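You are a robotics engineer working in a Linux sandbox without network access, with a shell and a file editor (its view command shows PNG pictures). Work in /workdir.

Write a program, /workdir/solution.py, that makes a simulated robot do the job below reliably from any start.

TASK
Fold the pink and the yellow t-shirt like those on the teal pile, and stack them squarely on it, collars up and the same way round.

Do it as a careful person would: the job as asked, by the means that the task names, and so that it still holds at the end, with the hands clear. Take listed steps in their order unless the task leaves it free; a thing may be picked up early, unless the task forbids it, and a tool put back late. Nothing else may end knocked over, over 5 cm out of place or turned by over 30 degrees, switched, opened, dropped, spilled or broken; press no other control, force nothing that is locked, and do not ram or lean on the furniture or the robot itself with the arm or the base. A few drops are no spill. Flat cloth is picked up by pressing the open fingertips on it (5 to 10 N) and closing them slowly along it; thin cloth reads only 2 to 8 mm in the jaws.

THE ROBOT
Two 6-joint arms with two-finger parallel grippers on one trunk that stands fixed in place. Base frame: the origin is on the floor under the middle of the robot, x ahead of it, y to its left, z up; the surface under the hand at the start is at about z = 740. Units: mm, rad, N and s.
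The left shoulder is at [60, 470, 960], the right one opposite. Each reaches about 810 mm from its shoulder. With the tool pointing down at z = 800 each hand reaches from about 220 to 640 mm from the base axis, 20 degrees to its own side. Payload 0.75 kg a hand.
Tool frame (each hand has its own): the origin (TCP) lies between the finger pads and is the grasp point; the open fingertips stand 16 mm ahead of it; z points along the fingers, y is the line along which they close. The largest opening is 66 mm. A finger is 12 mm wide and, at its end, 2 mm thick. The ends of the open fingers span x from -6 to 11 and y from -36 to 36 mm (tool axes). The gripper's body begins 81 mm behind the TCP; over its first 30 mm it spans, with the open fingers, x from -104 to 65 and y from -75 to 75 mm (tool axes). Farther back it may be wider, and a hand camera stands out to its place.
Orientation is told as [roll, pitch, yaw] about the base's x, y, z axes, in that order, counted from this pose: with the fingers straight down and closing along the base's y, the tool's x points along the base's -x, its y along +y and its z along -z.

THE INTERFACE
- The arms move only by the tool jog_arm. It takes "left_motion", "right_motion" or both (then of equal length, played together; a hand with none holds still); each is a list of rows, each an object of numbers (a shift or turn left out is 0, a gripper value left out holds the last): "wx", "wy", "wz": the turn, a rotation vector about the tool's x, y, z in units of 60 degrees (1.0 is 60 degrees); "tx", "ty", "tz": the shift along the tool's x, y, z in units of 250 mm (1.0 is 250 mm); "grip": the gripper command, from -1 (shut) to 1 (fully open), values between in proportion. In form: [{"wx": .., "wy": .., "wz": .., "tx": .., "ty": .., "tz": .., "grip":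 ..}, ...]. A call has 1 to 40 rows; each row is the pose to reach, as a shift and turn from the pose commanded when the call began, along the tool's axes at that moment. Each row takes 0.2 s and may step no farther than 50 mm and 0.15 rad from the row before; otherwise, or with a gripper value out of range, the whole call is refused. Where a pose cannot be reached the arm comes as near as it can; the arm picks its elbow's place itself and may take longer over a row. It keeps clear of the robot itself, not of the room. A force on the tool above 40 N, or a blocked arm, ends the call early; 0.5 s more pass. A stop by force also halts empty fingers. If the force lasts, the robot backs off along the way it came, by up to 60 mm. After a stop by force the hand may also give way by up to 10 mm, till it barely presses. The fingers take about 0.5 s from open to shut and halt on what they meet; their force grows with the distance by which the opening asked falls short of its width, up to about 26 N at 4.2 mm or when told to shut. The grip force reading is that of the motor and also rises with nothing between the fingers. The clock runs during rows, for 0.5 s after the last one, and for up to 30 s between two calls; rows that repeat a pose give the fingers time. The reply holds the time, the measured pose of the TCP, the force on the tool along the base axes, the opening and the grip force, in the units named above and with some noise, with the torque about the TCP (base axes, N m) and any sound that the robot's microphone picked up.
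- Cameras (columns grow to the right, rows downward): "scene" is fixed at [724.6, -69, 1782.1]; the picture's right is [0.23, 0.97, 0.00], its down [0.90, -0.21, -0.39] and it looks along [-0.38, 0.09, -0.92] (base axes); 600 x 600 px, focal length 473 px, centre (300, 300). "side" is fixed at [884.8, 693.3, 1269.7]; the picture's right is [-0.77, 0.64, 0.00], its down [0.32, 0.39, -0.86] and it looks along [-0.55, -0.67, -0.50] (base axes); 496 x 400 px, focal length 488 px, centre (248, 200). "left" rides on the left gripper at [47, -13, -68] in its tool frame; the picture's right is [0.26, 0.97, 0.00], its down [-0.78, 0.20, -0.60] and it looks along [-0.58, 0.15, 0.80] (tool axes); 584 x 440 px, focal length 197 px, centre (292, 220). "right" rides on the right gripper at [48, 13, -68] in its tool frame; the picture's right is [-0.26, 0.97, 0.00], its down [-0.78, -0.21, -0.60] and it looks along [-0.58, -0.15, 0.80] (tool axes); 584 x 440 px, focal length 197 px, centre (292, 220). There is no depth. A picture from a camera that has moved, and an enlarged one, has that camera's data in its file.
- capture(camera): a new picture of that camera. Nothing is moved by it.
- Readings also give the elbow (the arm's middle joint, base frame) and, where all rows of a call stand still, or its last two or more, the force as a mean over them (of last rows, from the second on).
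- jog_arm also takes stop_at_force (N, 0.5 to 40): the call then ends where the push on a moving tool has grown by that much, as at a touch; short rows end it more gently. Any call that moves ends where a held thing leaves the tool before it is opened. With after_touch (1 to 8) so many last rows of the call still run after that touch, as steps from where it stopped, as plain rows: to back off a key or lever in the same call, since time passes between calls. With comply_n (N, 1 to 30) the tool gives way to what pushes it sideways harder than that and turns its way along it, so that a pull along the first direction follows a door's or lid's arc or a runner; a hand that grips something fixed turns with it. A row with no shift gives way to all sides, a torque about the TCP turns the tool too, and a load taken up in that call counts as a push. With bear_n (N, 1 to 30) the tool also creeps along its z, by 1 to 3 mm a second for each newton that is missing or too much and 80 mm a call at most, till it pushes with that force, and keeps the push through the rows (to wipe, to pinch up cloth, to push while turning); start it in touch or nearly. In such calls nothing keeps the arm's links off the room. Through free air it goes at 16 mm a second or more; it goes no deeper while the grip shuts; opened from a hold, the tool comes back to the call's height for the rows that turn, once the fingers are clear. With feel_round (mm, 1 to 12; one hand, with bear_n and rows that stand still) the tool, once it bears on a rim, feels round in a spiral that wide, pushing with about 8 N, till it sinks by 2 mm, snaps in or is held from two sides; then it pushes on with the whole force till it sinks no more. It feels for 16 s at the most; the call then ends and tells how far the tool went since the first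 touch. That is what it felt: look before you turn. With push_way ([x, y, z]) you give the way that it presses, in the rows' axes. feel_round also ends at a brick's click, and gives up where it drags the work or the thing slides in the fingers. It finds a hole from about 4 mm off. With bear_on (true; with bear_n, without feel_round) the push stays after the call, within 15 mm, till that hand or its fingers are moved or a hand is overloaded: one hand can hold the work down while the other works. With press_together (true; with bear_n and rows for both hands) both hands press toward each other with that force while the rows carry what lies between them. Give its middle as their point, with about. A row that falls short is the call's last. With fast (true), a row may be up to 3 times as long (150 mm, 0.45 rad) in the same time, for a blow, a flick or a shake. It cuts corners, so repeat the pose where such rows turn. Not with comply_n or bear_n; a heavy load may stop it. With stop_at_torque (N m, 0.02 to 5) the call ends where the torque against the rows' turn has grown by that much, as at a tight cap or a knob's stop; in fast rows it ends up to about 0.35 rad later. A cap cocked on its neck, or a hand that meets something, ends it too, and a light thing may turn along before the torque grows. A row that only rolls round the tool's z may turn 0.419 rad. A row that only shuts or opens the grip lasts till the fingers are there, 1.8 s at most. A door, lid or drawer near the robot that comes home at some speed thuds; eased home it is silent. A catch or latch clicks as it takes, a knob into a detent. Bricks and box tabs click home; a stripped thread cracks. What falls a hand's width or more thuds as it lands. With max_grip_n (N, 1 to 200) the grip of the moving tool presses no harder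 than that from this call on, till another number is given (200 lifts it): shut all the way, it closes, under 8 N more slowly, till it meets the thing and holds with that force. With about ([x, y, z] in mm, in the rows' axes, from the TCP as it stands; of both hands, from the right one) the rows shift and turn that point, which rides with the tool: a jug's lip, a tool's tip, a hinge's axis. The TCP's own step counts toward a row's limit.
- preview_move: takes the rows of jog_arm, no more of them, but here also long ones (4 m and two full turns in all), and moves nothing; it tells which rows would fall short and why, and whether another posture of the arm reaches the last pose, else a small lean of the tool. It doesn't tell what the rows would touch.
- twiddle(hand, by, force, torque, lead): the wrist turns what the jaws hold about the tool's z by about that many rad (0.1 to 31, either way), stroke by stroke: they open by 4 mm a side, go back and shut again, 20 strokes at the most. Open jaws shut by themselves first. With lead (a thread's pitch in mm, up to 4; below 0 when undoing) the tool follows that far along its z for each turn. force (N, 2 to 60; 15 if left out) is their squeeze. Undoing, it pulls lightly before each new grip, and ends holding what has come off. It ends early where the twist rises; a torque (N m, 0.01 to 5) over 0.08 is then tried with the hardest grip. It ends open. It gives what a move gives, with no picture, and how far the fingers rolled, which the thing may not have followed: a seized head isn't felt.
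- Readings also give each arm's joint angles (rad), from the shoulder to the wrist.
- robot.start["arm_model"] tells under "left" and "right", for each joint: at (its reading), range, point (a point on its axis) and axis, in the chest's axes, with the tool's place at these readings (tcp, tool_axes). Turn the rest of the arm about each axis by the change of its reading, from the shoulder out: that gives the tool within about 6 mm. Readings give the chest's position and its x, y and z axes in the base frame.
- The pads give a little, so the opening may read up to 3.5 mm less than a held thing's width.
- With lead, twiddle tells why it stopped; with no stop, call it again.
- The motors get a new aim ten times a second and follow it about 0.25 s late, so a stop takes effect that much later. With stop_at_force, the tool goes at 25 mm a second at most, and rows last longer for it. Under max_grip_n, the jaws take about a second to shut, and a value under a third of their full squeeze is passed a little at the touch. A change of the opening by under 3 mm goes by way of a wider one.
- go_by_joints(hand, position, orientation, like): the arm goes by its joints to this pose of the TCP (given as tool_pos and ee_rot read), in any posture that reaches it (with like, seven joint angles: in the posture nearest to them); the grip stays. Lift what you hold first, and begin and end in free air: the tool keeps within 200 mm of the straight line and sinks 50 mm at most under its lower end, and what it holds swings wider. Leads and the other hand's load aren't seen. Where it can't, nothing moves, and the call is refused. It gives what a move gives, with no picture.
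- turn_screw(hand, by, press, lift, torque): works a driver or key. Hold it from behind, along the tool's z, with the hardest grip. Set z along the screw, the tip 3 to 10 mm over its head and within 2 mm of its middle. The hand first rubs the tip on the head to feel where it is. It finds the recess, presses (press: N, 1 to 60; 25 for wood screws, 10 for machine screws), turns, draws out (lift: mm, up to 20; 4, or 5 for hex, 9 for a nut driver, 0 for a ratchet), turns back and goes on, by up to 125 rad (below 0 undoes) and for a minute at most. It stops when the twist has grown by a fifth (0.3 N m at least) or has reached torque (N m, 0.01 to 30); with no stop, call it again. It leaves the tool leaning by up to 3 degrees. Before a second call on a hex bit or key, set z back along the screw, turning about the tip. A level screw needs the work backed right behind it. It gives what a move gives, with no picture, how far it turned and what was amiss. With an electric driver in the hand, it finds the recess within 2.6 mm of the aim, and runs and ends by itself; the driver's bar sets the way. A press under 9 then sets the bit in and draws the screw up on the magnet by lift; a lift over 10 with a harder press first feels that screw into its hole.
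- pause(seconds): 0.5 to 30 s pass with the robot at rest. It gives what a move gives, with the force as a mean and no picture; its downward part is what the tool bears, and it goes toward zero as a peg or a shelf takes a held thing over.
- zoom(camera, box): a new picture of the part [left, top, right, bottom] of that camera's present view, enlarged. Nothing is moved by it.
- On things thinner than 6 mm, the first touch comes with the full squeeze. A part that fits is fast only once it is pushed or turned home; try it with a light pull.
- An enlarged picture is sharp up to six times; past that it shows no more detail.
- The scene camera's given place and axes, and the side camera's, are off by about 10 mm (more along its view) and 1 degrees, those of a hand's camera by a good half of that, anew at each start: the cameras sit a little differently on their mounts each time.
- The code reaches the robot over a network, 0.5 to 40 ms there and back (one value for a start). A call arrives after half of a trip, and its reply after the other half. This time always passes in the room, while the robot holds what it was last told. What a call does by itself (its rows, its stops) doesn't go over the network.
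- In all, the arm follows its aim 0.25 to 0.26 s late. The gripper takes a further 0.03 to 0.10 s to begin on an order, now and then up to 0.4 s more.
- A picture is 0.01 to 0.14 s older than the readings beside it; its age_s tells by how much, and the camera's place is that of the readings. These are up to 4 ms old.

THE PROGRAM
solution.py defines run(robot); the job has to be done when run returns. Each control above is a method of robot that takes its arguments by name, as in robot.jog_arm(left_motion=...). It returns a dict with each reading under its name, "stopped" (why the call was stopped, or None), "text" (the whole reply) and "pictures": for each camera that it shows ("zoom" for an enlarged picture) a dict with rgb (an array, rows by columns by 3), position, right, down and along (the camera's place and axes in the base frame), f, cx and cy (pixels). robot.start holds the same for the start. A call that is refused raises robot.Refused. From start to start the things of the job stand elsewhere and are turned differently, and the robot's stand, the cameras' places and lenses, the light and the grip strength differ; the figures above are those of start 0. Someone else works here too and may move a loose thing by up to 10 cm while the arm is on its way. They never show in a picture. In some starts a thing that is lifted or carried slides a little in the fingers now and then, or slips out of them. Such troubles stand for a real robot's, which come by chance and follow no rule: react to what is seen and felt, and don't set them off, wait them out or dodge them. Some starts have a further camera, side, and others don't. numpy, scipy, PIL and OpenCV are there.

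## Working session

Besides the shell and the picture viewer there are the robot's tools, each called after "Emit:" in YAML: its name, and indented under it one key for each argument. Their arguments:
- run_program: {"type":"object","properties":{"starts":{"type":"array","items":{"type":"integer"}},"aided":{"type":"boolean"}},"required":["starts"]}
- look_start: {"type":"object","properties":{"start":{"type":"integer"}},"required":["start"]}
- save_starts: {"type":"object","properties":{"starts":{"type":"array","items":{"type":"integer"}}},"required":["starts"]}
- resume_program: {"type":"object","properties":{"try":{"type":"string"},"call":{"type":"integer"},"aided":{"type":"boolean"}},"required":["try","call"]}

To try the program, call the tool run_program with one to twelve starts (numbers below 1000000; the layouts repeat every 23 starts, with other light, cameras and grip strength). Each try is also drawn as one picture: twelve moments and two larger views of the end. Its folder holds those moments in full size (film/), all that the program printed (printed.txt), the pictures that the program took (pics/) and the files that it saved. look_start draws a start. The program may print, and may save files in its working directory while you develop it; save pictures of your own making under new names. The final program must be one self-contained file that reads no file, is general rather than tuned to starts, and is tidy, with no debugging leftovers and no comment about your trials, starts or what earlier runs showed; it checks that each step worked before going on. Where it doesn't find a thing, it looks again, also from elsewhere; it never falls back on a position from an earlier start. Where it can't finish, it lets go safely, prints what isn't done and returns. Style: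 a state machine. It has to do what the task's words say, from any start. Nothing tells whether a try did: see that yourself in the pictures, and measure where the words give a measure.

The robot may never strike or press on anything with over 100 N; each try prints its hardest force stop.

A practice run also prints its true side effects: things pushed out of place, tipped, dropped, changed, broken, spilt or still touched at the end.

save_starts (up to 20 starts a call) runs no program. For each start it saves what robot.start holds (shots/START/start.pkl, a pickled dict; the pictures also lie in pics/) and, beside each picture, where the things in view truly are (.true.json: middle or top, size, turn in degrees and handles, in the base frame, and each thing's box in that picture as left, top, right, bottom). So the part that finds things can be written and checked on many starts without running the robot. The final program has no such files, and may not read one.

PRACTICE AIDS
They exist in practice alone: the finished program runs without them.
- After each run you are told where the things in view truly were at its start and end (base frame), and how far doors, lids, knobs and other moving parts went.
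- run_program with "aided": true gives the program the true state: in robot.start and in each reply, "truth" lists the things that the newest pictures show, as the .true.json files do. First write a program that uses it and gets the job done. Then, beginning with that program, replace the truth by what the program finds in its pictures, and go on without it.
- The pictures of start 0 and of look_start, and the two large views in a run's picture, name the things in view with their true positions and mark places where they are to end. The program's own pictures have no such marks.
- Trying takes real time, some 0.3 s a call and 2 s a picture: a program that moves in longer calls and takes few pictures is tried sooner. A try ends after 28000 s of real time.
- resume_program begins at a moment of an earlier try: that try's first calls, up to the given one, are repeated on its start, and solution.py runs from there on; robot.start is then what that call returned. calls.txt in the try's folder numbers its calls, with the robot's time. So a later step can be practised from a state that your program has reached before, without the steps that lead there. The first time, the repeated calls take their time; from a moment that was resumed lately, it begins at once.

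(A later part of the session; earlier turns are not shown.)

```bash
cd /workdir && wc -l src/*.py dev/*.py && cat src/a_motion.py
```

```text
   308 src/a_motion.py
   311 src/b_vision.py
   619 src/c_job.py
    39 dev/cal.py
    17 dev/cov.py
    17 dev/e_cal.py
    12 dev/e_pinch.py
    17 dev/e_sc.py
    14 dev/e_tr.py
    12 dev/e_u.py
     8 dev/ed.py
    29 dev/fake.py
    12 dev/g.py
     8 dev/grid.py
     9 dev/h1.py
    13 dev/h_end.py
    10 dev/h_smoke.py
   403 dev/lib.py
    14 dev/mont.py
     7 dev/off.py
    26 dev/pin.py
    34 dev/reg.py
   113 dev/shim.py
    20 dev/t_col.py
    15 dev/t_find.py
    23 dev/t_vis.py
    25 dev/td.py
    17 dev/tile.py
    26 dev/top.py
    18 dev/vp.py
  2196 total
"""Fold the pink and the yellow t-shirt and stack them on the teal pile.

Each shirt is shaken out, laid flat across the table, folded in from both sides
and halved. The pile is then slid to where both hands reach it, the folded
shirts are turned over onto it, and it is slid back to its place.
Lengths are in mm, angles in degrees, and heights count from the table top.
"""
from collections import Counter, namedtuple

import cv2
import numpy as np
from scipy import ndimage
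from scipy.optimize import least_squares
from scipy.spatial import cKDTree
from scipy.spatial.transform import Rotation, Slerp

LEFT, RIGHT = HANDS = ('left', 'right')
SIDE = {LEFT: 1, RIGHT: -1}
OTHER = {LEFT: RIGHT, RIGHT: LEFT}
TABLE_Z = 740.


class Mishap(Exception):
    """A step did not go as planned."""


def vec(*values):
    return np.array(values, float)


def norm(v):
    return np.linalg.norm(v, axis=-1)


def unit(v):
    return v / (norm(v) + 1e-9)


def toward(angle):
    return vec(np.cos(np.radians(angle)), np.sin(np.radians(angle)))


def angle_of(v):
    return np.degrees(np.arctan2(v[1], v[0]))


def wrap(angle, period=360):
    return (angle + period / 2) % period - period / 2


# ---------------------------------------------------------------- kinematics

SHOULDER = {LEFT: vec(60, 470, 960), RIGHT: vec(60, -470, 960)}
UPPER_ARM, FOREARM, HAND, FINGERTIP, ELBOW_OFFSET = 305.9, 300., 200., 16., 0.1974
SWINGS, TILTS = (a.ravel() for a in np.meshgrid(np.arange(-90, 91, 2.), np.arange(-30, 120, 1.)))
LEANS = np.radians(sorted(np.arange(-90, 110, .5), key=abs))


class Pose(namedtuple('Pose', 'tcp axes')):
    def shifted(self, x=0., y=0., z=0.):
        return Pose(self.tcp + vec(x, y, z), self.axes)

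    @property
    def tip(self):
        return self.tcp + self.axes @ vec(2.5, 0, FINGERTIP)

    @property
    def lowest(self):
        return self.tip[2] - 8.5 * abs(self.axes[2, 0])


def forearm(hand, wrist, slack=0.):
    """Whether the wrist is in reach, the arm's bearing and the forearm's angle from straight up (rad)."""
    w = wrist - SHOULDER[hand]
    radius = np.hypot(w[..., 0], w[..., 1]) + slack
    span, slope = np.hypot(radius, w[..., 2]), np.arctan2(radius, w[..., 2])

    def corner(near, far):
        return np.arccos(np.clip((near ** 2 + span ** 2 - far ** 2) / (2 * near * span), -1, 1))

    in_reach = (span < 597) & (slope - corner(UPPER_ARM, FOREARM) - ELBOW_OFFSET < 1.2)
    return in_reach, np.arctan2(w[..., 1], w[..., 0]), slope + corner(FOREARM, UPPER_ARM)


def feasible(hand, tcp, fingers, slack=0.):
    """Whether the arm gets there without passing through a straight wrist."""
    in_reach, bearing, slope = forearm(hand, tcp - fingers * HAND, slack)
    outward = fingers[..., 0] * np.cos(bearing) + fingers[..., 1] * np.sin(bearing)
    inward = SIDE[hand] * (fingers[..., 0] * np.sin(bearing) - fingers[..., 1] * np.cos(bearing))
    bend = outward * np.cos(slope) - fingers[..., 2] * np.sin(slope)
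    return in_reach & (bend + 3 * np.maximum(0, inward - .15) > .17)


def pointing(heading, tilt):
    heading, tilt = np.broadcast_arrays(np.radians(heading), np.radians(tilt))
    return np.stack([np.sin(tilt) * np.cos(heading), np.sin(tilt) * np.sin(heading), -np.cos(tilt)], -1)


def tool_axes(heading, tilt, roll=0.):
    return Rotation.from_euler('ZYZ', [heading, -tilt, roll], degrees=True).as_matrix() @ np.diag([-1., 1., -1.])


def steepest(height):
    """The tilt at which the gripper's body still clears the table."""
    return np.interp(height, [2, 40, 120], [52, 72, 120])


def reach(height):
    """How far from its shoulder a hand's fingertips get at this height."""
    fingers = pointing(0, np.arange(30, steepest(height) + 1, 2.))
    radii = np.arange(450, 820, 2.)
    tips = vec(*SHOULDER[LEFT][:2], TABLE_Z + height) + radii[:, None, None] * vec(1, 0, 0)
    return radii[feasible(LEFT, tips - FINGERTIP * fingers, fingers, 6).any(1)].max(initial=450)


def overreach(hand, xy, height=0.):
    return norm(xy - SHOULDER[hand][:2]) - reach(height)


def farthest_x(hand, y, height):
    return SHOULDER[hand][0] + np.sqrt(max(0, reach(height) ** 2 - (y - SHOULDER[hand][1]) ** 2))


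def crossing(x, height=0.):
    """How far a hand gets past the robot's middle at this x."""
    return np.sqrt(max(0, reach(height) ** 2 - (x - SHOULDER[LEFT][0]) ** 2)) - SHOULDER[LEFT][1]


def radial(hand, xy):
    return angle_of(vec(*xy) - SHOULDER[hand][:2])


def at(hand, xy, height, heading=None, tilt=0., roll=0., gap=0.):
    """The feasible pose nearest to the wish, with the lowest corner of the fingertips at xy and height.

    The fingers lean by tilt toward heading (outward from the shoulder if None); gap is the jaws' opening.
    """
    xy = vec(*xy)
    xy -= max(0, overreach(hand, xy, height)) * toward(radial(hand, xy))
    headings = (radial(hand, xy) if heading is None else heading) + SWINGS
    tip, fingers = vec(*xy, TABLE_Z + height), pointing(headings, TILTS)
    allowed = feasible(hand, tip - FINGERTIP * fingers, fingers, 3) & (TILTS <= steepest(height) + 1)
    best = np.where(allowed, 2 * SWINGS ** 2 + (TILTS - tilt) ** 2, np.inf).argmin()
    if not allowed[best]:
        raise Mishap(f'the {hand} hand does not reach {tip.round()}')
    if abs(roll) > 165:
        _, bearing, slope = forearm(hand, tip - (HAND + FINGERTIP) * fingers[best])
        hinge = unit(np.cross(pointing(np.degrees(bearing), 180 - np.degrees(slope)), fingers[best]))
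        limit = 168 + np.degrees(np.arccos(np.clip(hinge @ tool_axes(headings[best], TILTS[best])[:, 1], -1, 1)))
        roll = np.clip(roll, -limit, limit)
    axes = tool_axes(headings[best], TILTS[best], roll)
    low = np.clip(-4 * axes[2], -1, 1)
    return Pose(tip - axes @ vec(2.5 + 8.5 * low[0], gap / 2 * low[1], FINGERTIP), axes)


def with_joints_turned(hand, pose, turns):
    """The pose that results when the arm's first five joints are turned by these angles."""
    shoulder, wrist = SHOULDER[hand], pose.tcp - HAND * pose.axes[:, 2]
    bearing, slope = np.degrees(forearm(hand, wrist)[1:])
    along, level = pointing(bearing, 180 - slope), pointing(bearing + 90, 90)
    points = shoulder, shoulder, wrist - FOREARM * along, wrist, wrist
    axes = np.stack([vec(0, 0, 1), level, level, along, unit(np.cross(along, pose.axes[:, 2]))])
    for point, turn in zip(points[::-1], Rotation.from_rotvec(axes * np.radians(turns)[:, None]).as_matrix()[::-1]):
        pose = Pose(point + turn @ (pose.tcp - point), turn @ pose.axes)
    return pose


def leaned(hand, tcp, axes):
    """The axes, leaned outward or inward by as little as makes the pose feasible."""
    if feasible(hand, tcp, axes[:, 2]):
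        return axes
    turns = Rotation.from_rotvec(LEANS[:, None] * vec(*toward(radial(hand, tcp[:2]) - 90), 0))
    return turns[int(feasible(hand, tcp, turns.apply(axes[:, 2])).argmax())].as_matrix() @ axes


# -------------------------------------------------------------------- motion

SHUT, AJAR, OPEN = -1., -.3, 1.
HELD_WIDTH, TWO_LAYERS = .6, 1.5
Leg = namedtuple('Leg', 'poses grip step rows', defaults=(None, 70., 1))


def raised(poses, z):
    return {hand: pose.shifted(z=z) for hand, pose in poses.items()}


def pressing(hand, xy, top, share, *posture):
    """The pose at which the soft arm presses with about share times 10 N on a thing this high, without skidding."""
    radius = norm(xy - SHOULDER[hand][:2])
    back, down = (share * np.interp(radius, [330, 520, 700], way) for way in ([4, 6, 15], [4, 10, 19]))
    return at(hand, xy - back * toward(radial(hand, xy)), top - down, *posture)


def rest(rows):
    return Leg({}, rows=rows)


def aside(*hands):
    """A leg that clears the view of the table's middle."""
    return Leg({h: at(h, (330, 480 * SIDE[h]), 245) for h in hands}, step=120)


def parked(*hands):
    """A leg that clears the view of the whole table."""
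    return Leg({h: at(h, (200, 760 * SIDE[h]), 295) for h in hands}, step=120)


def sides(frame, along, half, height, tilt, roll, gap=0., grip=None, step=50., rows=1):
    """A leg with the hands pointing at each other from both sides of the frame's first axis."""
    return Leg({h: at(h, frame.point(along, half * SIDE[h]), height, frame.angle - 85 * SIDE[h], tilt, roll * SIDE[h], gap)
                for h in HANDS}, grip, step, rows)


class Arms:
    def __init__(self, robot):
        self.robot = robot
        self.reply = robot.start
        self.offsets = {h: np.zeros(5) for h in HANDS}      # by how much each joint stands off its reading
        self.sent = {h: self.read(h) for h in HANDS}        # the last commanded poses, as the robot reckons them
        self.aim = dict(self.sent)                          # and as they truly are

    def read(self, hand):
        turn = Rotation.from_euler('xyz', self.reply[f'{hand}_ee_rot']).as_matrix()
        return Pose(vec(*self.reply[f'{hand}_tool_pos']), turn @ tool_axes(0, 0))

    def measured(self, hand):
        return with_joints_turned(hand, self.read(hand), self.offsets[hand])

    def set_offsets(self, offsets):
        self.offsets = offsets
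        self.aim = {h: with_joints_turned(h, self.sent[h], offsets[h]) for h in HANDS}

    def holds(self, hand):
        return HELD_WIDTH < self.reply[f'{hand}_gripper_width'] < 19

    def holding(self):
        return [h for h in HANDS if self.holds(h)]

    def require_hold(self, *hands):
        for hand in hands:
            if not self.holds(hand):
                raise Mishap(f'the {hand} hand has lost the cloth')

    def rows(self, legs):
        """Cut the legs into rows of (pose, grip) for every hand that they move."""
        here = {h: self.aim[h] for h in HANDS if any(h in leg.poses for leg in legs)}
        rows, fine = {h: [] for h in here}, np.linspace(0, 1, 31)
        for leg in legs:
            goal, turns, cost = {**here, **leg.poses}, {}, np.full(30, 1e-6)
            for h in here:
                way = goal[h].tcp - here[h].tcp
                plain = Slerp([0, 1], Rotation.from_matrix([here[h].axes, goal[h].axes]))(fine).as_matrix()
                turns[h] = Rotation.from_matrix(
                    [plain[0]] + [leaned(h, here[h].tcp + k * way, a) for k, a in zip(fine[1:], plain[1:])])
                turning = (turns[h][1:] * turns[h][:-1].inv()).magnitude() / (.35 if leg.step > 90 else .28)
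                cost = np.maximum(cost, np.maximum(norm(way) / 30 / leg.step, turning))
            total = np.r_[0, np.cumsum(cost)]
            count = int(max(leg.rows, np.ceil(total[-1])))
            shares = np.interp(np.linspace(0, total[-1], count + 1)[1:], total, fine)
            for h in here:
                grip = leg.grip if h in leg.poses else None
                rows[h] += [(Pose(here[h].tcp + k * (goal[h].tcp - here[h].tcp), axes), grip)
                            for k, axes in zip(shares, Slerp(fine, turns[h])(shares).as_matrix())]
                here[h] = rows[h][-1][0]
        return rows

    def encode(self, hand, pose, grip):
        origin, axes = self.sent[hand]
        shift = axes.T @ (pose.tcp - origin) / 250
        turn = Rotation.from_matrix(axes.T @ pose.axes).as_rotvec() / (np.pi / 3)
        row = dict(zip(('tx', 'ty', 'tz', 'wx', 'wy', 'wz'), map(float, (*shift, *turn))))
        return row if grip is None else {**row, 'grip': float(grip)}

    def move(self, *legs):
        rows = self.rows(legs)
        for first in range(0, max(map(len, rows.values())), 40):
            part = {h: rows[h][first:first + 40] for h in rows}
            sent = {h: [(with_joints_turned(h, pose, -self.offsets[h]), grip) for pose, grip in part[h]] for h in rows}
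            motions = {f'{h}_motion': [self.encode(h, *row) for row in sent[h]] for h in rows}
            try:
                self.reply = self.robot.jog_arm(fast=True, **motions)
            except self.robot.Refused as refusal:
                raise Mishap(f'a move was refused: {refusal}') from refusal
            if self.reply['stopped'] or 'out of reach' in self.reply['text']:
                for h in HANDS if self.reply['stopped'] else rows:
                    self.aim[h], self.sent[h] = self.measured(h), self.read(h)
                raise Mishap(f"a move ended early: {self.reply['stopped'] or 'out of reach'}")
            for h in rows:
                self.aim[h], self.sent[h] = part[h][-1][0], sent[h][-1][0]

    def let_go(self, *hands):
        """Open the hands and lift them; cloth that is still found between the fingers is shaken off."""
        poses = {h: self.aim[h] for h in hands}
        loosen = [Leg(raised(poses, 1), AJAR), Leg(raised(poses, 20), AJAR, rows=2), Leg(raised(poses, 45), .2)]
        for _ in range(3):
            self.move(*loosen, Leg(raised(poses, 100)), Leg(raised(poses, 101), SHUT))
            poses = {h: pose for h, pose in poses.items() if self.holds(h)}
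            if not poses:
                return
            loosen = [Leg({h: pose.shifted(*shift) for h, pose in poses.items()}, OPEN, step=140)
                      for shift in [(0, 0, 100), (40, 0, 30), (-20, 30, 110), (0, -40, 30), (0, 0, 110), (0, 0, 20)]]
        raise Mishap('the cloth clings to the fingers')

    def release(self, *hands):
        self.let_go(*hands)
        self.move(aside(*hands))
```

```bash
cd /workdir && cat src/b_vision.py
```

```text
# -------------------------------------------------------------------- vision

MAP_ORIGIN, MAP_CELL, MAP_SIZE = vec(100, -850), 2., (475, 850)
PILE_LENGTH, PILE_WIDTH, PILE_HEIGHT = 212., 180., 42.


def seam(*corners):
    """Points 8 mm apart along a line on the flat shirt, each as (down from the collar, across from the middle)."""
    corners = np.array(corners, float)
    run = np.r_[0, np.cumsum(norm(np.diff(corners, axis=0)))]
    return np.stack([np.interp(np.arange(0, run[-1], 8), run, values) for values in corners.T], -1)


HEM_LINES = [seam((330, -156), (427, -155), (427, 155), (330, 156))]
SIDE_LINES = [seam((427, 0), (427, 155), (210, 158)),                                       # hem and side seam
              seam((45, 145), (25, 100), (15, 72), (9, 62), (0, 52), (6, 40), (12, 10)),    # shoulder and collar
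              seam((170, 208), (104, 244), (66, 187))]                                      # sleeve
CORNER_LINES = [seam((427, 0), (427, 155), (272, 157))]
SLEEVE_LINES = [seam((104, 244), (66, 187), (37, 128)), seam((104, 244), (186, 200), (183, 180))]


class Frame(namedtuple('Frame', 'origin angle hand', defaults=(1,))):
    """Axes on the table: the first points along angle, the second to its left, or its right with hand -1."""

    @property
    def axes(self):
        return np.stack([toward(self.angle), self.hand * toward(self.angle + 90)])

    def point(self, along, across):
        return self.origin + np.stack(np.broadcast_arrays(along, across), -1) @ self.axes

    def local(self, points):
        return (points - self.origin) @ self.axes.T


Box = namedtuple('Box', 'frame length width')


def projection(picture):
    """The matrix that takes a point of the base frame to a pixel."""
    lens = np.array([[picture['f'], 0, picture['cx']], [0, picture['f'], picture['cy']], [0, 0, 1]])
    turn = np.stack([picture['right'], picture['down'], picture['along']])
    return lens @ np.c_[turn, -turn @ picture['position']]


def pixel(picture, point):
    u, v, depth = projection(picture) @ vec(*point, 1)
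    return vec(u, v) / depth


def remounted(picture, error):
    """The picture with its camera shifted and turned by the six parts of the error."""
    turn = Rotation.from_rotvec(np.radians(error[3:])).as_matrix()
    return {**picture, 'position': picture['position'] + error[:3],
            **{axis: turn @ picture[axis] for axis in ('right', 'down', 'along')}}


def from_above(picture, height):
    """The picture as a map of the level plane at this height."""
    x, y = MAP_ORIGIN
    plane = np.array([[MAP_CELL, 0, x], [0, MAP_CELL, y], [0, 0, TABLE_Z + height], [0, 0, 1]])
    rgb = cv2.GaussianBlur(np.maximum(picture['rgb'], 1).astype(np.uint8), (3, 3), .8)
    return cv2.warpPerspective(rgb, projection(picture) @ plane, MAP_SIZE,
                               flags=cv2.INTER_LINEAR | cv2.WARP_INVERSE_MAP)


def chroma(rgb):
    return -np.diff(np.log(rgb.astype(np.float32) + 4), axis=-1)


def cells(points):
    column, row = np.moveaxis(np.rint((points - MAP_ORIGIN) / MAP_CELL).astype(int), -1, 0)
    return row.clip(0, MAP_SIZE[1] - 1), column.clip(0, MAP_SIZE[0] - 1)


def points_of(mask):
    return np.argwhere(mask)[:, ::-1] * MAP_CELL + MAP_ORIGIN


def grid(first, second):
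    return np.stack(np.meshgrid(first, second, indexing='ij'), -1)


def disc(radius):
    return cv2.getStructuringElement(cv2.MORPH_ELLIPSE, (2 * int(radius / MAP_CELL) + 1,) * 2)


def opened(mask, radius):
    return cv2.morphologyEx(mask.astype(np.uint8), cv2.MORPH_OPEN, disc(radius))


class Patch:
    """The cloth of one colour, seen from above."""

    def __init__(self, colour, height, coloured, hidden):
        self.colour, self.height = colour, height
        contours, _ = cv2.findContours(cv2.morphologyEx(coloured, cv2.MORPH_CLOSE, disc(6)),
                                       cv2.RETR_EXTERNAL, cv2.CHAIN_APPROX_NONE)
        contour = max(contours, key=cv2.contourArea)
        self.mask = cv2.fillPoly(np.zeros_like(coloured), [contour], 1)
        self.outline = contour[:, 0] * MAP_CELL + MAP_ORIGIN
        self.hidden = cv2.dilate(hidden, disc(8)) > 0
        self.edges = self.outline[~self.hidden[cells(self.outline)]]
        self.points = points_of(self.mask)
        self.middle = self.points.mean(0)
        self.area = len(self.points) * MAP_CELL ** 2
        within, without = (cv2.distanceTransform(mask, cv2.DIST_L2, 5) for mask in (self.mask, 1 - self.mask))
        self.depth = (within - without) * MAP_CELL
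        self.printed = np.zeros_like(coloured)

    def inside(self, point, depth, jaw=vec(0, 0)):
        """The point nearest to the given one that lies this deep in the cloth, as do those at jaw to either side."""
        room = np.min([self.depth[cells(self.points + k * jaw)] + 10 * abs(k) for k in (-1, 0, 1)], axis=0)
        deep = self.points[room >= min(depth, room.max())]
        return deep[norm(deep - point).argmin()]

    def extent(self, frame, axis, position, band=8):
        """Where the cloth begins and ends along one axis of the frame, at a position on the other."""
        local = frame.local(self.points)
        distance = np.abs(local[:, 1 - axis] - position)
        values = local[distance < distance.min() + band, axis]
        return values.min(), values.max()

    def box(self, angle):
        """The rectangle that the cloth fills, its length taken along the side nearest to angle."""
        centre, _, turn = cv2.minAreaRect(self.outline.astype(np.float32))
        start = Frame(vec(*centre), angle + wrap(turn - angle, 90))

        def misfit(q):
            return (np.abs(Frame(q[:2], q[2]).local(self.outline)) - q[3:] / 2).max(1)

        size = np.ptp(start.local(self.outline), axis=0) - 10
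        q = least_squares(misfit, [*centre, start.angle, *size], loss='soft_l1', f_scale=3).x
        return Box(Frame(q[:2], q[2]), *q[3:])

    def find(self, lines, anchor, hand, angles):
        """Lay lines of the flat shirt on the outline; gives the shirt's frame and the share of each line that fits."""
        line, starts = np.concatenate(lines), []
        inner = line + 25 * (vec(150, 0) - line) / norm(vec(150, 0) - line)[:, None]
        for angle in angles:
            turned = Frame(vec(0, 0), angle, hand)
            origins = self.outline[::2, None] - turned.point(*anchor)
            on, beside = (self.depth[cells(origins + turned.point(*points.T))] for points in (line, inner))
            cost = (np.minimum(np.abs(on), 20) + 20 * (beside < 0)).mean(1)
            starts.append((cost.min(), *origins[cost.argmin(), 0], angle))

        def misfit(q, points=line):
            places = (Frame(q[:2], q[2], hand).point(*points.T) - MAP_ORIGIN) / MAP_CELL
            return ndimage.map_coordinates(self.depth, places.T[::-1], order=1, output=float, mode='nearest')

        q = least_squares(misfit, min(starts)[1:], loss='cauchy', f_scale=6, x_scale=[1, 1, .3]).x
        return Frame(q[:2], q[2], hand), [np.interp(np.abs(misfit(q, part)), [7, 20], [1, 0]).mean() for part in lines]

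    def far_side(self):
        """Fit the far half of a shirt that lies across the table; its frame's second axis points away."""
        def merit(found):
            along, across = found[0].local(self.outline).T
            spilt = (along < -20) | (along > 450) | (across > np.where(along < 215, 265, 178))
            return vec(.55, .25, .2) @ found[1] - spilt.mean()

        return max((self.find(SIDE_LINES, (427, 140), hand, np.arange(-27, 28, 3) - 90 * hand) for hand in (1, -1)),
                   key=merit)

    def far_hem(self):
        """The shirt's frame if its hem is the far edge, or None."""
        frame, fits = self.find(HEM_LINES, (427, 140), 1, np.arange(-36, 37, 3))
        return frame if fits[0] > .9 and not self.hidden[cells(frame.point(427, vec(-150, 150)))].any() else None

    def far_corner(self):
        """The place of a hem corner that points away from the robot, or None."""
        frame, fits = self.find(CORNER_LINES, (427, 140), 1, np.arange(-78, -11, 3))
        corner = frame.point(427, 155)
        return corner if fits[0] > .9 and corner[0] > self.outline[:, 0].max() - 25 else None

    def far_sleeve(self):
        """The shirt's frame as given by a sleeve that sticks out from the far edge, or None."""
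        for hand in (1, -1):
            frame, fits = self.find(SLEEVE_LINES, (98, 235), hand, 180 + hand * np.arange(-10, 111, 4))
            armpit, cuff = cells(frame.point(205, 180)), cells(frame.point(104, 244))
            if min(fits) > .85 and self.depth[armpit] < -5 and not (self.hidden[armpit] or self.hidden[cuff]):
                return frame
        return None

    def print_share(self, frame, along, across):
        """How much of this part of the cloth shows the white print."""
        return self.printed[cells(frame.point(*grid(np.arange(*along, 2), np.arange(*across, 2)).T))].mean()


class Eyes:
    """The scene camera."""

    def __init__(self, robot):
        self.robot = robot
        self.error = np.zeros(6)
        self.whole = robot.start['pictures']['scene']
        self.tone, self.brightness = vec(0, 0), 0.

    def capture(self):
        self.whole = remounted(self.robot.capture(camera='scene')['pictures']['scene'], self.error)
        return self.whole

    def zoom(self, xy, size):
        u, v, depth = projection(self.whole) @ vec(*xy, TABLE_Z, 1)
        rows, columns = self.whole['rgb'].shape[:2]
        half = int(min(size / 2 * self.whole['f'] / depth, rows / 2, columns / 2))
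        u, v = int(np.clip(u / depth, half, columns - half)), int(np.clip(v / depth, half, rows - half))
        reply = self.robot.zoom(camera='scene', box=[u - half, v - half, u + half, v + half])
        return remounted(reply['pictures']['zoom'], self.error)

    def survey_table(self):
        """Learn the table's colour and give the x of its near edge."""
        view = from_above(self.capture(), 0)
        top = view[cells(grid(np.arange(470, 780, 6), np.arange(-250, 250, 6)))].reshape(-1, 3)
        top = top[top[:, 1] > .75 * np.percentile(top[:, 1], 75)]
        self.tone, self.brightness = np.median(chroma(top), 0), np.median(top[:, 1])
        xs = np.arange(130, 560, 2.)
        profile = np.median(view[cells(grid(xs, np.arange(-110, 110, 2)))], axis=1)
        unlike = 3 * norm(chroma(profile) - self.tone) + np.abs(np.log((profile[:, 1] + 4) / self.brightness))
        step = np.minimum(unlike[:-6], .8) - unlike[6:]
        beyond = np.maximum.accumulate(unlike[::-1])[::-1][6:]
        return xs[3:-3][(step - beyond).argmax()]

    def patch(self, picture, colour, height):
        view = from_above(picture, height)
        red, yellow = np.moveaxis(chroma(view) - self.tone, -1, 0)
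        strength = {'yellow': np.where(red > -.15, yellow / .64, 0),
                    'pink': np.where((red > .08) & (yellow < .05), (red - yellow) / .66, 0),
                    'teal': -red / .85}[colour]
        strength = strength * np.interp(view[..., 1], [240, 252], [1, 2])       # glare washes colours out
        lit = view.max(-1) > .27 * self.brightness
        sure = opened((strength > .3) & lit, 8) > 0
        if sure.sum() * MAP_CELL ** 2 < 2500:
            return None
        level = min(1, np.percentile(strength[sure], 35))
        coloured = opened((strength > .45 * level) & lit, 4)
        dark = view.max(-1) < np.where(yellow < -.1, .8, .45) * self.brightness        # the arms are black and grey
        patch = Patch(colour, height, coloured, opened(dark & (coloured == 0), 6))
        patch.printed = (strength < .55 * level) & (view[..., 1] > .8 * self.brightness) & (patch.depth > 4)
        return patch

    def look(self, colour, height=4.):
        """The cloth of this colour, from an enlarged picture, or None."""
        rough = self.patch(self.capture(), colour, height)
        if rough is None:
            return None
        low, high = rough.outline.min(0), rough.outline.max(0)
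        return self.patch(self.zoom((low + high) / 2, norm(high - low) + 100), colour, height)

    def require_unmoved(self, patch):
        now = self.patch(self.capture(), patch.colour, patch.height)
        if now and (cv2.dilate(patch.mask | patch.hidden, disc(10))[cells(now.points)] == 0).sum() > 350:
            raise Mishap(f'the {patch.colour} cloth has been moved')

    def fingertip(self, picture, pose):
        """The pixel at which the picture shows the tips of shut fingers, or None."""
        tip = pose.tip
        sight = tip - picture['position']
        forward = unit((pose.axes[:, 2] - sight * pose.axes[2, 2] / sight[2])[:2])
        view = from_above(picture, tip[2] - TABLE_Z)
        black = (view.max(-1) < .5 * self.brightness) & (np.ptp(view, axis=-1) < .25 * view.max(-1) + 4)
        around = cv2.circle(np.zeros(black.shape, np.uint8), [int(i) for i in cells(tip[:2])[::-1]], 35, 1, -1)
        parts, count = ndimage.label(black & (around > 0))
        if not count:
            return None
        dark = points_of(parts == 1 + np.bincount(parts.ravel())[1:].argmax())
        ahead = dark @ forward
        end = dark[ahead > ahead.max() - 6]
        if len(dark) < 100 or norm(np.ptp(end, axis=0)) > 26 or norm(end - tip[:2]).max() > 67:
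            return None
        return pixel(picture, vec(*(end.mean(0) + 4 * forward), tip[2]))

    def pile(self, patch):
        """The frame of the pile's top, along it toward the collar; a part of the pile in view is enough."""
        if len(patch.edges) < 60:
            raise Mishap('too little of the pile is in view')
        camera = self.whole['position']
        shrink = (patch.colour == 'teal') * (PILE_HEIGHT - 8) / (camera[2] - TABLE_Z)       # its sides show as well
        half = vec(PILE_LENGTH, PILE_WIDTH) / 2

        def misfit(q):
            frame = Frame(q[:2], q[2])
            below, local = frame.local(camera[:2]), frame.local(patch.edges)
            high, low = half + shrink * np.maximum(0, below - half), -half + shrink * np.minimum(0, below + half)
            return np.maximum(local - high, low - local).max(1)

        corner = vec(patch.edges[:, 0].min() + half[0], patch.edges[:, 1].max() - half[1])
        q = least_squares(misfit, [*corner, 0], loss='cauchy', f_scale=3).x
        return Frame(q[:2], q[2])


def fit_errors(sightings, touches):
    """The joint offsets and the camera error that best explain where fingertips were seen and met the table."""
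    usual = vec(*[1.1, .6, .6, 2.7, 2.7] * 2, 7, 7, 15, .7, .7, .7)

    def split(q):
        return dict(zip(HANDS, (q * usual)[:10].reshape(2, 5))), (q * usual)[10:]

    def misfit(q, tolerance):
        offsets, error = split(q)
        seen = [(pixel(remounted(picture, error), with_joints_turned(h, pose, offsets[h]).tip) - spot) * 900 / picture['f']
                for h, pose, picture, spot in sightings]
        felt = [with_joints_turned(h, pose, offsets[h]).lowest - TABLE_Z for h, pose in touches]
        misses = [vec(1.5 * miss) for miss in felt] + seen
        return np.concatenate([1.5 * q, *(miss / (1 + (norm(miss) / tolerance) ** 2) ** .4 for miss in misses)])

    q = np.zeros(16)
    for tolerance in 12, 4:
        q = least_squares(misfit, q, args=(tolerance,), ftol=1e-3).x
    return split(q)
```

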